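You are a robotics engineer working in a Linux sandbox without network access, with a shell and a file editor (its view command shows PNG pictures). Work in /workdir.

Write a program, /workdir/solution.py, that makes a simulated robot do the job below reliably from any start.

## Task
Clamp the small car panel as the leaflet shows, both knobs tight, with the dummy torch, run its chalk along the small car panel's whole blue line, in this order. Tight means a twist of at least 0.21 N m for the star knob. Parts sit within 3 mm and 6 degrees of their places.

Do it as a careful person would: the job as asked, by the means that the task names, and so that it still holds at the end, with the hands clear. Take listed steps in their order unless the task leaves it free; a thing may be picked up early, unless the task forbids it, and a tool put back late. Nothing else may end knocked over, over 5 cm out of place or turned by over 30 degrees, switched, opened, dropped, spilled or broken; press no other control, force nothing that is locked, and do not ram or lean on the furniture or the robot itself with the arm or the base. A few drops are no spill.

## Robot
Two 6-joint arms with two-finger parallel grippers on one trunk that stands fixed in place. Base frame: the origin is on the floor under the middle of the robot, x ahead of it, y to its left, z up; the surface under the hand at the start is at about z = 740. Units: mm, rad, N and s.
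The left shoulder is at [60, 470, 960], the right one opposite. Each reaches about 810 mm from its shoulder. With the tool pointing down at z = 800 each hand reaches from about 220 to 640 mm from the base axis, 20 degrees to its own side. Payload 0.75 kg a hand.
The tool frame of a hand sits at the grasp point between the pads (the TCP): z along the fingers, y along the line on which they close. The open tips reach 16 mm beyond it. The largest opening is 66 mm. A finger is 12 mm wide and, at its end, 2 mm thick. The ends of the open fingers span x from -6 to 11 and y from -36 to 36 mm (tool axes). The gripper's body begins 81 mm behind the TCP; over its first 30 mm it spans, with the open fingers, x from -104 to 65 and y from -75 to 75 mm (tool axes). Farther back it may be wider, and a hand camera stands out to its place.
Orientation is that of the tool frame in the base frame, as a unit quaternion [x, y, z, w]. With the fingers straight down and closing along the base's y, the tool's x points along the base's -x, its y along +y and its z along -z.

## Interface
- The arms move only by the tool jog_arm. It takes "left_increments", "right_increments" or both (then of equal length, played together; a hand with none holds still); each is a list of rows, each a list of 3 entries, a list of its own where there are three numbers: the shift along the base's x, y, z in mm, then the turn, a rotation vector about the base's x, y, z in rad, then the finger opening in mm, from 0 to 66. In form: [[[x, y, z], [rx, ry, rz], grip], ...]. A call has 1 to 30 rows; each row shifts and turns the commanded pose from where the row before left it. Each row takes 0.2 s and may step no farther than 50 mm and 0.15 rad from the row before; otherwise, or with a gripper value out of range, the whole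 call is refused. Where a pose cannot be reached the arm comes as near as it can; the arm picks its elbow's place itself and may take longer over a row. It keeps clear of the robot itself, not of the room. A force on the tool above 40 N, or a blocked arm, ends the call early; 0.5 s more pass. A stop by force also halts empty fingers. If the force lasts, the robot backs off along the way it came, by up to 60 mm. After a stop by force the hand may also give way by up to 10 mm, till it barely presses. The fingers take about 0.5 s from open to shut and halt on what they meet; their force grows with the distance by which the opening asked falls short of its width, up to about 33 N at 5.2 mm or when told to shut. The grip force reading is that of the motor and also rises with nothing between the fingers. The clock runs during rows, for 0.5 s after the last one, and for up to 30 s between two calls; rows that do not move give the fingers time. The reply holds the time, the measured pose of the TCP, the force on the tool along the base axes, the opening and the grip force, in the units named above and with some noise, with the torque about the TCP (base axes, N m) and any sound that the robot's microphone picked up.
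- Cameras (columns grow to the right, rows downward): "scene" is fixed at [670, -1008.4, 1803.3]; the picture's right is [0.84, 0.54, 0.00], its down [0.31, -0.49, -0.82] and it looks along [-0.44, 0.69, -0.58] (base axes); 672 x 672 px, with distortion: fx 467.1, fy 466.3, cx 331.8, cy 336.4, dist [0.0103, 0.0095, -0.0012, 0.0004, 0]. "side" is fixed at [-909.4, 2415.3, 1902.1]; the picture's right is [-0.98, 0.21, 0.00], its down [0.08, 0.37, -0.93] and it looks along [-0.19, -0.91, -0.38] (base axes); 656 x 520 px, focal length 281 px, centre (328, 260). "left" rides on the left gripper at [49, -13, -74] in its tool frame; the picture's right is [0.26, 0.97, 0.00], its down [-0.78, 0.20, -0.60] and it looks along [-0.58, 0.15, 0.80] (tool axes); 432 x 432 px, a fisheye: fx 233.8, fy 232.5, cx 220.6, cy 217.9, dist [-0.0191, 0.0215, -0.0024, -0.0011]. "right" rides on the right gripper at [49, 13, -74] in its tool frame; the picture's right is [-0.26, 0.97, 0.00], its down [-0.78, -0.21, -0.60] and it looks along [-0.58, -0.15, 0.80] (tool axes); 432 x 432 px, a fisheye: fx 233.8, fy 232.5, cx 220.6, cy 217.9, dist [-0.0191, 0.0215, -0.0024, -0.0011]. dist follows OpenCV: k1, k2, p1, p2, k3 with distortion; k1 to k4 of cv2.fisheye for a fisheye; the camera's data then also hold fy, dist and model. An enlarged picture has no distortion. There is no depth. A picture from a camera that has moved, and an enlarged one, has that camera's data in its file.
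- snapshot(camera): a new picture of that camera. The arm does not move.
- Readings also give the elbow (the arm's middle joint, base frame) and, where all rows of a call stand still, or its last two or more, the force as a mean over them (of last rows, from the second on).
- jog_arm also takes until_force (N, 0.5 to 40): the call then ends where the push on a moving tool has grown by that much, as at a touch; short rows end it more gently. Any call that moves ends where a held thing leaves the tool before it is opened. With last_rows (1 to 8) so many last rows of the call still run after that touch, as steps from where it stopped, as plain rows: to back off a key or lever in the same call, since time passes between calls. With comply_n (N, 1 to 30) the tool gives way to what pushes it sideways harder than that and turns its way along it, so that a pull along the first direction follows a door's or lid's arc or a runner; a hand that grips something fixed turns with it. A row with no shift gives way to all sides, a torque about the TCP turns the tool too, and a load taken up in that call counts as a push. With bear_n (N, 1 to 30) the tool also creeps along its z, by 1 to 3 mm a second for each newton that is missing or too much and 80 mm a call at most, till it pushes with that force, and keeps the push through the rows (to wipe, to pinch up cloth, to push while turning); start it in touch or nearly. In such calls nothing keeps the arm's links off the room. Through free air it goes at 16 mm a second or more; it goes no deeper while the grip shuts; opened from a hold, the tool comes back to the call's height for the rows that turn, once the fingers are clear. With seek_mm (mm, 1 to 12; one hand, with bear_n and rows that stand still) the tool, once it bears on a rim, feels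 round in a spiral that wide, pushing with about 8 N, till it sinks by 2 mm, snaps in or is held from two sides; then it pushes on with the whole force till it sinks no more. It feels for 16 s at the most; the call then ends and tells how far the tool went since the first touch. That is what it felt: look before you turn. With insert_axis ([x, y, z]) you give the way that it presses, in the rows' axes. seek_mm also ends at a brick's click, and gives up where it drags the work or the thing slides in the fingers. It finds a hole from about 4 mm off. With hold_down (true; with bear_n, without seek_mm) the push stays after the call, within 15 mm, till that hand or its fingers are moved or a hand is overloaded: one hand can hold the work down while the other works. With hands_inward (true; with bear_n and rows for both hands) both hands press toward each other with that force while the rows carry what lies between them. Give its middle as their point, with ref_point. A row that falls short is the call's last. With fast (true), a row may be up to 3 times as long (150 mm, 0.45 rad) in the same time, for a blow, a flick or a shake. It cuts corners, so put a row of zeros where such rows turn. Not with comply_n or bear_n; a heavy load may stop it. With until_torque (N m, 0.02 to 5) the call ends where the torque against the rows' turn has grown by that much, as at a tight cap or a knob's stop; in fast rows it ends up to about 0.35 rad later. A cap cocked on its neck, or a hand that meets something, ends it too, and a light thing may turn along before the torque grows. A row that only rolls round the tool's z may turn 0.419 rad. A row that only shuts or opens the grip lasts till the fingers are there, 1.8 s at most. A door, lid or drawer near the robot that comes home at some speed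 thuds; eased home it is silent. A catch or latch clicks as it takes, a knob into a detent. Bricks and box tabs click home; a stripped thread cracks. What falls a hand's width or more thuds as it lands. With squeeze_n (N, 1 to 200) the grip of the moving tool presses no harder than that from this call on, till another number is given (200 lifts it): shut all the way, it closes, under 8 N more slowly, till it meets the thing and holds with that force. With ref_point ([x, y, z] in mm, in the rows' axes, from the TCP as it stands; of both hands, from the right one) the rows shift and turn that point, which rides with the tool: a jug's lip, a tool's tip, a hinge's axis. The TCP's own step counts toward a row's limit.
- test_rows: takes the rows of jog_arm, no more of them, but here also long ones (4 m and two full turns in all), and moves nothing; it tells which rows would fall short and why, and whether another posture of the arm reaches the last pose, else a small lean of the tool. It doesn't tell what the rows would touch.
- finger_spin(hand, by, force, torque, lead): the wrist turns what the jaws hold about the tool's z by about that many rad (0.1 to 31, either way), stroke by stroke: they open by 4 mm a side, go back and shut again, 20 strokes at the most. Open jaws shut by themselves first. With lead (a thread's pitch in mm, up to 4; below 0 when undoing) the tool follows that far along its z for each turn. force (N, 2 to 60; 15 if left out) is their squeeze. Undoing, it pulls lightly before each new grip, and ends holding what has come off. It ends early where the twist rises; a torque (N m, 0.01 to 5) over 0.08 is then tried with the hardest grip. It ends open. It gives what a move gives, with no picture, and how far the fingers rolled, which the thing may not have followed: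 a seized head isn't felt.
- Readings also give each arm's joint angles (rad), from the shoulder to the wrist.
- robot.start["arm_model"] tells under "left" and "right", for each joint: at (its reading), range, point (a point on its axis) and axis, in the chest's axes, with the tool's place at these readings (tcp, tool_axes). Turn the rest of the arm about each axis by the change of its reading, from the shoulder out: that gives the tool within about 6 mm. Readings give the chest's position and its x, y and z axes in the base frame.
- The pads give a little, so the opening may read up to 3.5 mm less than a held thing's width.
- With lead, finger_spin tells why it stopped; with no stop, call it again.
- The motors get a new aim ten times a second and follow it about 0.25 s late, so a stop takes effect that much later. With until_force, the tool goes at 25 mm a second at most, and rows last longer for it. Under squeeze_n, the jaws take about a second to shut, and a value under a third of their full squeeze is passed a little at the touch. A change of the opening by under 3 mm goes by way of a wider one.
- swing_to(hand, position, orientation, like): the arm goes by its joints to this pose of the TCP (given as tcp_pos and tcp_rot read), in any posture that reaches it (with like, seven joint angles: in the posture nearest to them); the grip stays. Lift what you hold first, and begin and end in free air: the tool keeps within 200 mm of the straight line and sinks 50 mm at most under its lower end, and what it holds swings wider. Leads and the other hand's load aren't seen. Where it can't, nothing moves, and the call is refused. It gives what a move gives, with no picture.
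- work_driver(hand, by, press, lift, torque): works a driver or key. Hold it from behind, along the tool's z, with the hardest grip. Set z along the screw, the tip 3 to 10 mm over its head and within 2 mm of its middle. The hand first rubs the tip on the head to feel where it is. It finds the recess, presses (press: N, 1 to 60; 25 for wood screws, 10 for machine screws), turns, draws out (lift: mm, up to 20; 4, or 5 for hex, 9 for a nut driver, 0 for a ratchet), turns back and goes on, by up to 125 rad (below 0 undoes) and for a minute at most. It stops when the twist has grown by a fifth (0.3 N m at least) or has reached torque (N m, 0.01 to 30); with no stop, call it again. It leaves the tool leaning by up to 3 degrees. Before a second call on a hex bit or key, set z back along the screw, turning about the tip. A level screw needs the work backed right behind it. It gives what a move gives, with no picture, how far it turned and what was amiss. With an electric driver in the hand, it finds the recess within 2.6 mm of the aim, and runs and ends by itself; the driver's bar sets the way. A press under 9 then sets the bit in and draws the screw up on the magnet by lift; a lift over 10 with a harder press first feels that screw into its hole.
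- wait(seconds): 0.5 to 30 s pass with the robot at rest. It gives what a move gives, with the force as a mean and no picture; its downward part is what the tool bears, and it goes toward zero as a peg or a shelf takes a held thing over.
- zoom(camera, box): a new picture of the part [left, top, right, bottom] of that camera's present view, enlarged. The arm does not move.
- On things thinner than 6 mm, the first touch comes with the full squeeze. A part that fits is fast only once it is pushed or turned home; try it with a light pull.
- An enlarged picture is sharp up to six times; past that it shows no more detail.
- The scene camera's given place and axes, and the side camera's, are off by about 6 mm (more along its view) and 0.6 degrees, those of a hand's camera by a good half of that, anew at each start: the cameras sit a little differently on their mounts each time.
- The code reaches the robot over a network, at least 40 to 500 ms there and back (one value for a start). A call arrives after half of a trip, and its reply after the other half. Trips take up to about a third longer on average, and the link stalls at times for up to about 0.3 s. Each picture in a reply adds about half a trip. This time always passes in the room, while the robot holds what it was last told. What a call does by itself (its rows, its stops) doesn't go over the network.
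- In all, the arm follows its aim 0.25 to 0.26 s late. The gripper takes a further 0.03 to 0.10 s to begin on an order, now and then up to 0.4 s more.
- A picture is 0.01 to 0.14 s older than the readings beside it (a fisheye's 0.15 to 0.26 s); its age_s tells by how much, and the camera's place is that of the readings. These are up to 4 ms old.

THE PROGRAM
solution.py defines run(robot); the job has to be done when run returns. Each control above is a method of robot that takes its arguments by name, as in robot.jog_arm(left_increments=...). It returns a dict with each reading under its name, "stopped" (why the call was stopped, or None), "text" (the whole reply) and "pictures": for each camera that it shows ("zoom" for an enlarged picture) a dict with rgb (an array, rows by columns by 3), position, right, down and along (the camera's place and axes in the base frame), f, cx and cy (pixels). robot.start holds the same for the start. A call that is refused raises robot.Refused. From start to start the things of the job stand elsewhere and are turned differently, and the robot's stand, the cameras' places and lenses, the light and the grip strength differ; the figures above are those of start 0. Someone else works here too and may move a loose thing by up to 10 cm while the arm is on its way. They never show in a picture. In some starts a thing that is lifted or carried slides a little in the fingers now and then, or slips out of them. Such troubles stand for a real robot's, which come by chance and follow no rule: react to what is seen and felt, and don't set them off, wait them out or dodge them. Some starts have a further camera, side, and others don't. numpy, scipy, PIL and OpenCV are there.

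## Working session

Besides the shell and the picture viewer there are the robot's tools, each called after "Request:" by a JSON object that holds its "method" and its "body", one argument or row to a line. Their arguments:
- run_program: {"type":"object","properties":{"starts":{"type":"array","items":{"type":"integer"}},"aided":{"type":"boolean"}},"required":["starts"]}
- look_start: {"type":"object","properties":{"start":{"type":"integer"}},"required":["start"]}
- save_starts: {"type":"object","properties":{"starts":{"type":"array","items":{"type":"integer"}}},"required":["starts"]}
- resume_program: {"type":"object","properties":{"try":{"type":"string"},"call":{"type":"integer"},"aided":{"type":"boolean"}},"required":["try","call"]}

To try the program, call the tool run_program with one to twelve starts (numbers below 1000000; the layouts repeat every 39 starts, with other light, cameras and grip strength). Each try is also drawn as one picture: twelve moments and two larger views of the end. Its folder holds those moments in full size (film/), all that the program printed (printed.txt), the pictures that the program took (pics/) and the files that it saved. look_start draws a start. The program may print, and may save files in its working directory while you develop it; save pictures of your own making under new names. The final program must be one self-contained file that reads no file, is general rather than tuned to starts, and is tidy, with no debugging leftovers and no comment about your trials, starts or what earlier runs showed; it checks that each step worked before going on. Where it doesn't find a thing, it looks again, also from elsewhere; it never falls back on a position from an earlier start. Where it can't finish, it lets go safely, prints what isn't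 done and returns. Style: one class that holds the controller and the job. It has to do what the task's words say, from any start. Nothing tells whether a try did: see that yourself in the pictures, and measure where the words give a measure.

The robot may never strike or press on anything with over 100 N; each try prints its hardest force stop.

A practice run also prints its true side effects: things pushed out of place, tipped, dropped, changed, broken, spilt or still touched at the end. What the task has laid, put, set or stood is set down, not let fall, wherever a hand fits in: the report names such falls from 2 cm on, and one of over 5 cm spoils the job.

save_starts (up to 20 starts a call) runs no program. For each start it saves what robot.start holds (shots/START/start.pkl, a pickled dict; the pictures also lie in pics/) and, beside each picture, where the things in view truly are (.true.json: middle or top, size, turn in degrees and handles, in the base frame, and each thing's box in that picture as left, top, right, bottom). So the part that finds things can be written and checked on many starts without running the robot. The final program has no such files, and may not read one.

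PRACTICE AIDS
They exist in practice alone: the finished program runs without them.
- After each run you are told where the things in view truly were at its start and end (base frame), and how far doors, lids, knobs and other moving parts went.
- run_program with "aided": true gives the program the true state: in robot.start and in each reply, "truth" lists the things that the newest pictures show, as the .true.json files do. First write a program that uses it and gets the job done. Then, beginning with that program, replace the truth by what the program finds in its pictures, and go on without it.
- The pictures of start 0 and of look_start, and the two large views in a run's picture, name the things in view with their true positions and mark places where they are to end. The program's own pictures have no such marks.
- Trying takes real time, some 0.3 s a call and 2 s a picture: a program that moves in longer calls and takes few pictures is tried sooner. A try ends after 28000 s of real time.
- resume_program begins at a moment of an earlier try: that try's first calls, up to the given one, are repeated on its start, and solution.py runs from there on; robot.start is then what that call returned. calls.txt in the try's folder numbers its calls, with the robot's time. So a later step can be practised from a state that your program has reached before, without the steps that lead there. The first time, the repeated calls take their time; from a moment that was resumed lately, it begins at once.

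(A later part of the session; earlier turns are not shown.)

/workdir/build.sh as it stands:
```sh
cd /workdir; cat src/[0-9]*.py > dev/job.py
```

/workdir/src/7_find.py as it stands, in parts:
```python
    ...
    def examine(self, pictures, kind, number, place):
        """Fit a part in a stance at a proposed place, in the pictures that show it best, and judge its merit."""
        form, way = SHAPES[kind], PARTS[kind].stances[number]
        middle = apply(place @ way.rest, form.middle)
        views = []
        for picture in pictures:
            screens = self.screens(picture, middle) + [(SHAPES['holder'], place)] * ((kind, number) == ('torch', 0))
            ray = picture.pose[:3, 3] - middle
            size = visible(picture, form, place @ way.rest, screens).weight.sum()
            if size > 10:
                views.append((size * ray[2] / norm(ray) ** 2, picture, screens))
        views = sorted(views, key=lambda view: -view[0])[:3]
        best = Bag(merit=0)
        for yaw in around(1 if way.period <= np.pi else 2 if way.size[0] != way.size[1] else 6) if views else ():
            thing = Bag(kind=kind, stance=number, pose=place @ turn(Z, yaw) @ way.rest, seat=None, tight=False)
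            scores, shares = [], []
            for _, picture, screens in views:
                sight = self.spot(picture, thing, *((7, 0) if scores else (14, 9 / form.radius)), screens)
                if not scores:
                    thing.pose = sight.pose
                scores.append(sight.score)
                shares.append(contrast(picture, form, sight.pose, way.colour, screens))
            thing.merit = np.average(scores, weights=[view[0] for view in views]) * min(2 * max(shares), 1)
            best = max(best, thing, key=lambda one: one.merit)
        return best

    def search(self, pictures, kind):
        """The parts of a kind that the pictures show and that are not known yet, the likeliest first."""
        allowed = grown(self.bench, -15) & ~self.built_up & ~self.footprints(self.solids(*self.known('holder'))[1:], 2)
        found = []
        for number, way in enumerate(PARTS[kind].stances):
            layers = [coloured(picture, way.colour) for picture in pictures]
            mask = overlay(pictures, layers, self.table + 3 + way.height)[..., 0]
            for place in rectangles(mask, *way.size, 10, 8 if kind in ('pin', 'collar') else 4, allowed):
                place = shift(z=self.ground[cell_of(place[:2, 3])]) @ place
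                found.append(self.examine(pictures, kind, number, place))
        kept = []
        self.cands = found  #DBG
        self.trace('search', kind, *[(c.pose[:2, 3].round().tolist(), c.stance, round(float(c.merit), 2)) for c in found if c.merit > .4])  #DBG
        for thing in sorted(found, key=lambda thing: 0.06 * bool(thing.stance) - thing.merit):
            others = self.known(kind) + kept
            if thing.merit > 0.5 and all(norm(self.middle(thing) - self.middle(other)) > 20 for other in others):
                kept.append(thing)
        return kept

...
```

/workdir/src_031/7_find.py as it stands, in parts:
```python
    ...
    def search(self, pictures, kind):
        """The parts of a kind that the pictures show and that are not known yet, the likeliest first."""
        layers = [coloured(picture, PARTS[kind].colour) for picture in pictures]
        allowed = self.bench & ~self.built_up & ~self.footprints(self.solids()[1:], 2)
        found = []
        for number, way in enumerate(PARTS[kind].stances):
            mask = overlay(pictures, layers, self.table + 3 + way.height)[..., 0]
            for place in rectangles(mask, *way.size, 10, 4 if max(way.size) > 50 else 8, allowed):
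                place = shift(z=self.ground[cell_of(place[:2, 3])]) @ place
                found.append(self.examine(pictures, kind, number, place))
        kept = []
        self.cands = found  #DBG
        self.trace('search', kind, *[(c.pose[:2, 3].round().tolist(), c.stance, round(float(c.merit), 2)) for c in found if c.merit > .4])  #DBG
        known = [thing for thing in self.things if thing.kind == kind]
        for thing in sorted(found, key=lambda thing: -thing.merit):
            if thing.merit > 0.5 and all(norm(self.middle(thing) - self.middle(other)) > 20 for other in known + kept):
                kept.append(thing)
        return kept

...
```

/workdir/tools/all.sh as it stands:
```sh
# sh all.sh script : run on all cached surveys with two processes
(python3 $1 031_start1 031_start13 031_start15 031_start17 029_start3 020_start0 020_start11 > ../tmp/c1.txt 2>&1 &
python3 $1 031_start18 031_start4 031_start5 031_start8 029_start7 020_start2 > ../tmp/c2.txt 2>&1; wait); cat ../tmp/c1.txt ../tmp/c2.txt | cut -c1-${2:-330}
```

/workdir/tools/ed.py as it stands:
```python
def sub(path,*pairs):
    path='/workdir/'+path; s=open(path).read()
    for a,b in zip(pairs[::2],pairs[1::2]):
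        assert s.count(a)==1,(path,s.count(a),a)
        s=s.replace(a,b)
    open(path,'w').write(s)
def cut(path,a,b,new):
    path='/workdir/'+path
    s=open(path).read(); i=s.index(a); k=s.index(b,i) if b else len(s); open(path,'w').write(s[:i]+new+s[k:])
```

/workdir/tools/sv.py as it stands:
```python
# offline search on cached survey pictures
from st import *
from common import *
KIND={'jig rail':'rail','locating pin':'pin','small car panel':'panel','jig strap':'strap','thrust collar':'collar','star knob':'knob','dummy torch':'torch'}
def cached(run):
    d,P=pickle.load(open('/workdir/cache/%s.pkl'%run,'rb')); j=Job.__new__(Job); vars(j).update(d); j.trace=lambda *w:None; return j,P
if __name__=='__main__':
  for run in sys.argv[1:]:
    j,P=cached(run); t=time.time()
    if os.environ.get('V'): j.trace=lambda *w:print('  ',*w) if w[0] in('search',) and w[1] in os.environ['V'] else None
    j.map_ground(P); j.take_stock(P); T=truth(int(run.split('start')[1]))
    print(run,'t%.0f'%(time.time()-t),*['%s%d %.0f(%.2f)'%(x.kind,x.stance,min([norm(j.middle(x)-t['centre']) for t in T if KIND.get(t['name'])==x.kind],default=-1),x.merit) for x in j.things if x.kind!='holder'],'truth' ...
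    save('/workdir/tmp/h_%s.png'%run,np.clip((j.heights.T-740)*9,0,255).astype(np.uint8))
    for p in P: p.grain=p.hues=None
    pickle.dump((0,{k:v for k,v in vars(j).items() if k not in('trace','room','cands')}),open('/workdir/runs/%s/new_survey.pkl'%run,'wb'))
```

```bash
cd /workdir/tools && python3 - <<'E'
from ed import *
sub('src/7_find.py',"""sorted(found, key=lambda thing: 0.06 * bool(thing.stance) - thing.merit)""","""sorted(found, key=lambda thing: -thing.merit)""",
"* min(2 * max(shares), 1)\n","* min(2 * max(shares), 1) - 0.06 * bool(number)\n",
"thing.merit > 0.5 and","thing.merit > 0.57 and")
E
sh ../build.sh; V=torch,pin,collar,rail sh all.sh sv.py 300
```

```text
   search torch ([536.0, -222.0], 0, 0.73)
   search rail ([444.0, 479.0], 0, 0.8) ([450.0, 400.0], 0, 0.68) ([411.0, 40.0], 0, 0.51)
   search pin ([664.0, 40.0], 0, 0.82) ([694.0, 302.0], 0, 0.79) ([689.0, 301.0], 1, 0.55) ([658.0, 52.0], 1, 0.41) ([395.0, -677.0], 1, 0.5)
   search collar ([352.0, 50.0], 0, 0.83) ([539.0, -602.0], 0, 0.44) ([351.0, -327.0], 0, 0.78) ([540.0, -502.0], 0, 0.48) ([672.0, -494.0], 0, 0.53)
031_start1 t26 panel0 11(0.83) torch0 8(0.73) rail0 9(0.80) rail0 17(0.68) strap0 8(0.84) strap0 4(0.82) knob0 8(0.86) knob0 8(0.82) pin0 12(0.82) pin0 12(0.79) collar0 4(0.83) collar0 6(0.78) truth 12
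   search torch ([556.0, -275.0], 0, 0.67) ([525.0, -278.0], 0, 0.41)
   search rail ([450.0, 454.0], 0, 0.77) ([448.0, 380.0], 0, 0.65) ([546.0, 189.0], 0, 0.44)
   search pin ([346.0, 148.0], 0, 0.79) ([487.0, 280.0], 0, 0.71)
   search collar ([324.0, 20.0], 0, 0.82) ([475.0, -375.0], 0, 0.79) ([550.0, -649.0], 0, 0.45) ([550.0, -547.0], 0, 0.45) ([685.0, -539.0], 0, 0.53)
031_start13 t25 panel0 4(0.81) torch0 2(0.67) rail0 5(0.77) rail0 4(0.65) strap0 3(0.82) strap0 3(0.77) knob0 2(0.84) knob0 3(0.82) pin0 6(0.79) pin0 4(0.71) collar0 4(0.82) collar0 2(0.79) truth 12
   search torch ([555.0, -372.0], 0, 0.68)
   search rail ([360.0, 12.0], 0, 0.76) ([450.0, 332.0], 0, 0.79)
   search pin ([322.0, -140.0], 0, 0.78) ([492.0, 216.0], 0, 0.74)
   search collar ([296.0, -243.0], 0, 0.8) ([308.0, -177.0], 0, 0.77) ([555.0, -640.0], 0, 0.43) ([690.0, -636.0], 0, 0.41)
031_start15 t26 panel0 7(0.84) torch0 5(0.68) rail0 5(0.79) rail0 4(0.76) strap0 7(0.77) strap0 7(0.72) knob0 8(0.83) knob0 7(0.82) pin0 3(0.78) pin0 5(0.74) collar0 5(0.80) collar0 4(0.77) truth 12
   search torch ([597.0, -691.0], 0, 0.44)
   search rail ([381.0, 231.0], 0, 0.82) ([431.0, 501.0], 0, 0.73) ([554.0, 175.0], 0, 0.46)
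   search pin ([374.0, 557.0], 0, 0.77) ([509.0, -591.0], 0, 0.47) ([765.0, 345.0], 0, 0.76) ([509.0, -499.0], 0, 0.41) ([788.0, 351.0], 1, 0.55) ([360.0, -670.0], 1, 0.51)
   search collar ([484.0, -294.0], 0, 0.8) ([538.0, -498.0], 0, 0.44) ([544.0, -342.0], 0, 0.7) ([537.0, -599.0], 0, 0.43) ([672.0, -490.0], 0, 0.48)
031_start17 t30 panel0 8(0.86) rail0 5(0.82) rail0 7(0.73) strap0 7(0.88) strap0 6(0.80) knob0 7(0.83) knob0 10(0.79) pin0 6(0.77) pin0 6(0.76) collar0 9(0.80) collar0 10(0.70) truth 12
   search torch ([551.0, -276.0], 0, 0.66)
   search rail ([434.0, 370.0], 0, 0.66) ([420.0, 435.0], 0, 0.76) ([426.0, 86.0], 0, 0.45)
   search pin ([290.0, 90.0], 0, 0.78) ([522.0, -547.0], 0, 0.44) ([348.0, 309.0], 0, 0.75)
   search collar ([471.0, -309.0], 0, 0.83) ([338.0, -374.0], 0, 0.75) ([544.0, -548.0], 0, 0.45) ([544.0, -649.0], 0, 0.43) ([679.0, -537.0], 0, 0.47)
029_start3 t30 panel0 3(0.84) torch0 4(0.66) rail0 3(0.76) rail0 1(0.66) strap0 5(0.84) strap0 4(0.81) knob0 3(0.81) knob0 4(0.77) pin0 3(0.78) pin0 2(0.75) collar0 5(0.83) collar0 5(0.75) truth 12
   search torch
   search rail ([400.0, 399.0], 0, 0.7) ([402.0, 324.0], 0, 0.78) ([495.0, 139.0], 0, 0.41) ([414.0, 66.0], 0, 0.44)
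   search pin ([530.0, -584.0], 0, 0.46) ([405.0, 268.0], 0, 0.76) ([330.0, 202.0], 0, 0.77)
   search collar ([316.0, -317.0], 0, 0.79) ([514.0, -409.0], 0, 0.77) ([555.0, -588.0], 0, 0.43) ([685.0, -579.0], 0, 0.46)
020_start0 t27 panel0 11(0.87) rail0 8(0.78) rail0 11(0.70) strap0 4(0.82) strap0 5(0.77) knob0 8(0.82) knob0 7(0.80) pin0 6(0.77) pin0 8(0.76) collar0 5(0.79) collar0 9(0.77) truth 12
   search torch ([504.0, -225.0], 0, 0.69)
   search rail ([393.0, 486.0], 0, 0.81) ([387.0, 410.0], 0, 0.73)
   search pin ([275.0, 133.0], 0, 0.78) ([473.0, -493.0], 0, 0.42) ([326.0, 101.0], 0, 0.61) ([395.0, -671.0], 1, 0.55) ([444.0, -672.0], 1, 0.5) ([354.0, -672.0], 1, 0.45)
   search collar ([398.0, -176.0], 0, 0.77) ([435.0, -232.0], 0, 0.76) ([499.0, -595.0], 0, 0.42) ([499.0, -494.0], 0, 0.48) ([632.0, -485.0], 0, 0.5)
020_start11 t26 panel0 2(0.89) torch0 2(0.69) rail0 1(0.81) rail0 2(0.73) strap0 3(0.83) strap0 3(0.76) knob0 2(0.81) knob0 0(0.80) pin0 2(0.78) pin0 1(0.61) collar0 2(0.77) collar0 0(0.76) truth 12
   search torch ([572.0, -316.0], 0, 0.71)
   search rail ([435.0, 374.0], 0, 0.67) ([441.0, 299.0], 0, 0.78) ([438.0, 58.0], 0, 0.41) ([543.0, 95.0], 0, 0.45)
   search pin ([327.0, 83.0], 0, 0.79) ([302.0, -83.0], 0, 0.77)
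   search collar ([502.0, -203.0], 0, 0.85) ([312.0, -347.0], 0, 0.8) ([552.0, -597.0], 0, 0.44) ([680.0, -583.0], 0, 0.48)
031_start18 t27 panel0 4(0.87) torch0 4(0.71) rail0 4(0.78) rail0 4(0.67) strap0 4(0.83) strap0 3(0.79) knob0 4(0.83) knob0 4(0.82) pin0 5(0.79) pin0 3(0.77) collar0 6(0.85) collar0 3(0.80) truth 12
   search torch ([530.0, -282.0], 0, 0.41) ([562.0, -278.0], 0, 0.66)
   search rail ([439.0, 456.0], 0, 0.79) ([450.0, 362.0], 0, 0.65) ([421.0, -8.0], 0, 0.44)
   search pin ([359.0, -79.0], 0, 0.74) ([314.0, 371.0], 0, 0.77) ([524.0, -547.0], 0, 0.42)
   search collar ([514.0, -199.0], 0, 0.79) ([314.0, -97.0], 0, 0.77) ([547.0, -649.0], 0, 0.43) ([547.0, -548.0], 0, 0.45) ([680.0, -540.0], 0, 0.45)
031_start4 t26 panel0 4(0.82) torch0 3(0.66) rail0 5(0.79) rail0 4(0.65) strap0 5(0.82) strap0 4(0.81) knob0 3(0.82) knob0 4(0.78) pin0 3(0.77) pin0 3(0.74) collar0 4(0.79) collar0 5(0.77) truth 12
   search torch ([553.0, -368.0], 0, 0.69) ([550.0, -365.0], 0, 0.56) ([549.0, -375.0], 0, 0.55)
   search rail ([427.0, 364.0], 0, 0.67) ([429.0, 289.0], 0, 0.78) ([444.0, -13.0], 0, 0.47)
   search pin ([769.0, 248.0], 0, 0.79) ([369.0, 8.0], 0, 0.79) ([770.0, 248.0], 0, 0.79) ([798.0, 245.0], 1, 0.48) ([521.0, -646.0], 1, 0.43)
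   search collar ([501.0, -411.0], 0, 0.82) ([333.0, -16.0], 0, 0.83) ([551.0, -645.0], 0, 0.43) ([684.0, -639.0], 0, 0.42)
031_start5 t29 panel0 5(0.88) torch0 3(0.69) rail0 4(0.78) rail0 4(0.67) strap0 4(0.88) strap0 6(0.86) knob0 4(0.84) knob0 3(0.84) pin0 4(0.79) pin0 470(0.79) collar0 4(0.83) collar0 3(0.82) truth 11
   search torch ([614.0, -231.0], 0, 0.68) ([599.0, -237.0], 0, 0.4)
   search rail ([496.0, 491.0], 0, 0.8) ([499.0, 416.0], 0, 0.69)
   search pin ([418.0, 342.0], 0, 0.79) ([571.0, -497.0], 0, 0.44) ([606.0, 260.0], 0, 0.76) ([441.0, -672.0], 1, 0.45) ([571.0, -675.0], 1, 0.43) ([550.0, -499.0], 1, 0.46) ([527.0, -674.0], 1, 0.57)
   search collar ([371.0, 5.0], 0, 0.81) ([486.0, -36.0], 0, 0.82) ([604.0, -496.0], 0, 0.47) ([604.0, -597.0], 0, 0.45) ([735.0, -487.0], 0, 0.5)
031_start8 t29 panel0 6(0.76) torch0 5(0.68) rail0 6(0.80) rail0 6(0.69) strap0 6(0.85) strap0 6(0.81) knob0 9(0.83) knob0 148(0.78) pin0 6(0.79) pin0 6(0.76) collar0 7(0.82) collar0 7(0.81) truth 11
   search torch ([559.0, -277.0], 0, 0.66)
   search rail ([442.0, 435.0], 0, 0.72) ([442.0, 358.0], 0, 0.64) ([415.0, -5.0], 0, 0.46)
   search pin ([560.0, 557.0], 0, 0.76) ([307.0, 185.0], 0, 0.8) ([530.0, -548.0], 0, 0.44) ([556.0, 555.0], 1, 0.52) ([310.0, 174.0], 1, 0.42)
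   search collar ([331.0, -48.0], 0, 0.84) ([347.0, -386.0], 0, 0.8) ([552.0, -647.0], 0, 0.43) ([552.0, -548.0], 0, 0.45) ([686.0, -536.0], 0, 0.51)
029_start7 t29 panel0 5(0.82) torch0 5(0.66) rail0 5(0.72) rail0 5(0.64) strap0 5(0.84) strap0 7(0.77) knob0 5(0.85) knob0 226(0.78) pin0 6(0.80) pin0 450(0.76) collar0 7(0.84) collar0 5(0.80) truth 10
   search torch ([551.0, -279.0], 0, 0.66)
   search rail ([442.0, 422.0], 0, 0.73) ([440.0, 345.0], 0, 0.67) ([443.0, 96.0], 0, 0.51)
   search pin ([336.0, 141.0], 0, 0.8) ([302.0, 161.0], 0, 0.81) ([524.0, -551.0], 0, 0.41) ([305.0, 151.0], 1, 0.47)
   search collar ([563.0, -215.0], 0, 0.76) ([503.0, -173.0], 0, 0.83) ([546.0, -651.0], 0, 0.43) ([546.0, -551.0], 0, 0.45) ([677.0, -540.0], 0, 0.49)
020_start2 t27 panel0 4(0.85) torch0 6(0.66) rail0 4(0.73) rail0 5(0.67) strap0 7(0.83) strap0 9(0.66) knob0 1(0.80) knob0 5(0.79) pin0 3(0.81) pin0 3(0.80) collar0 8(0.83) collar0 5(0.76) truth 12
```

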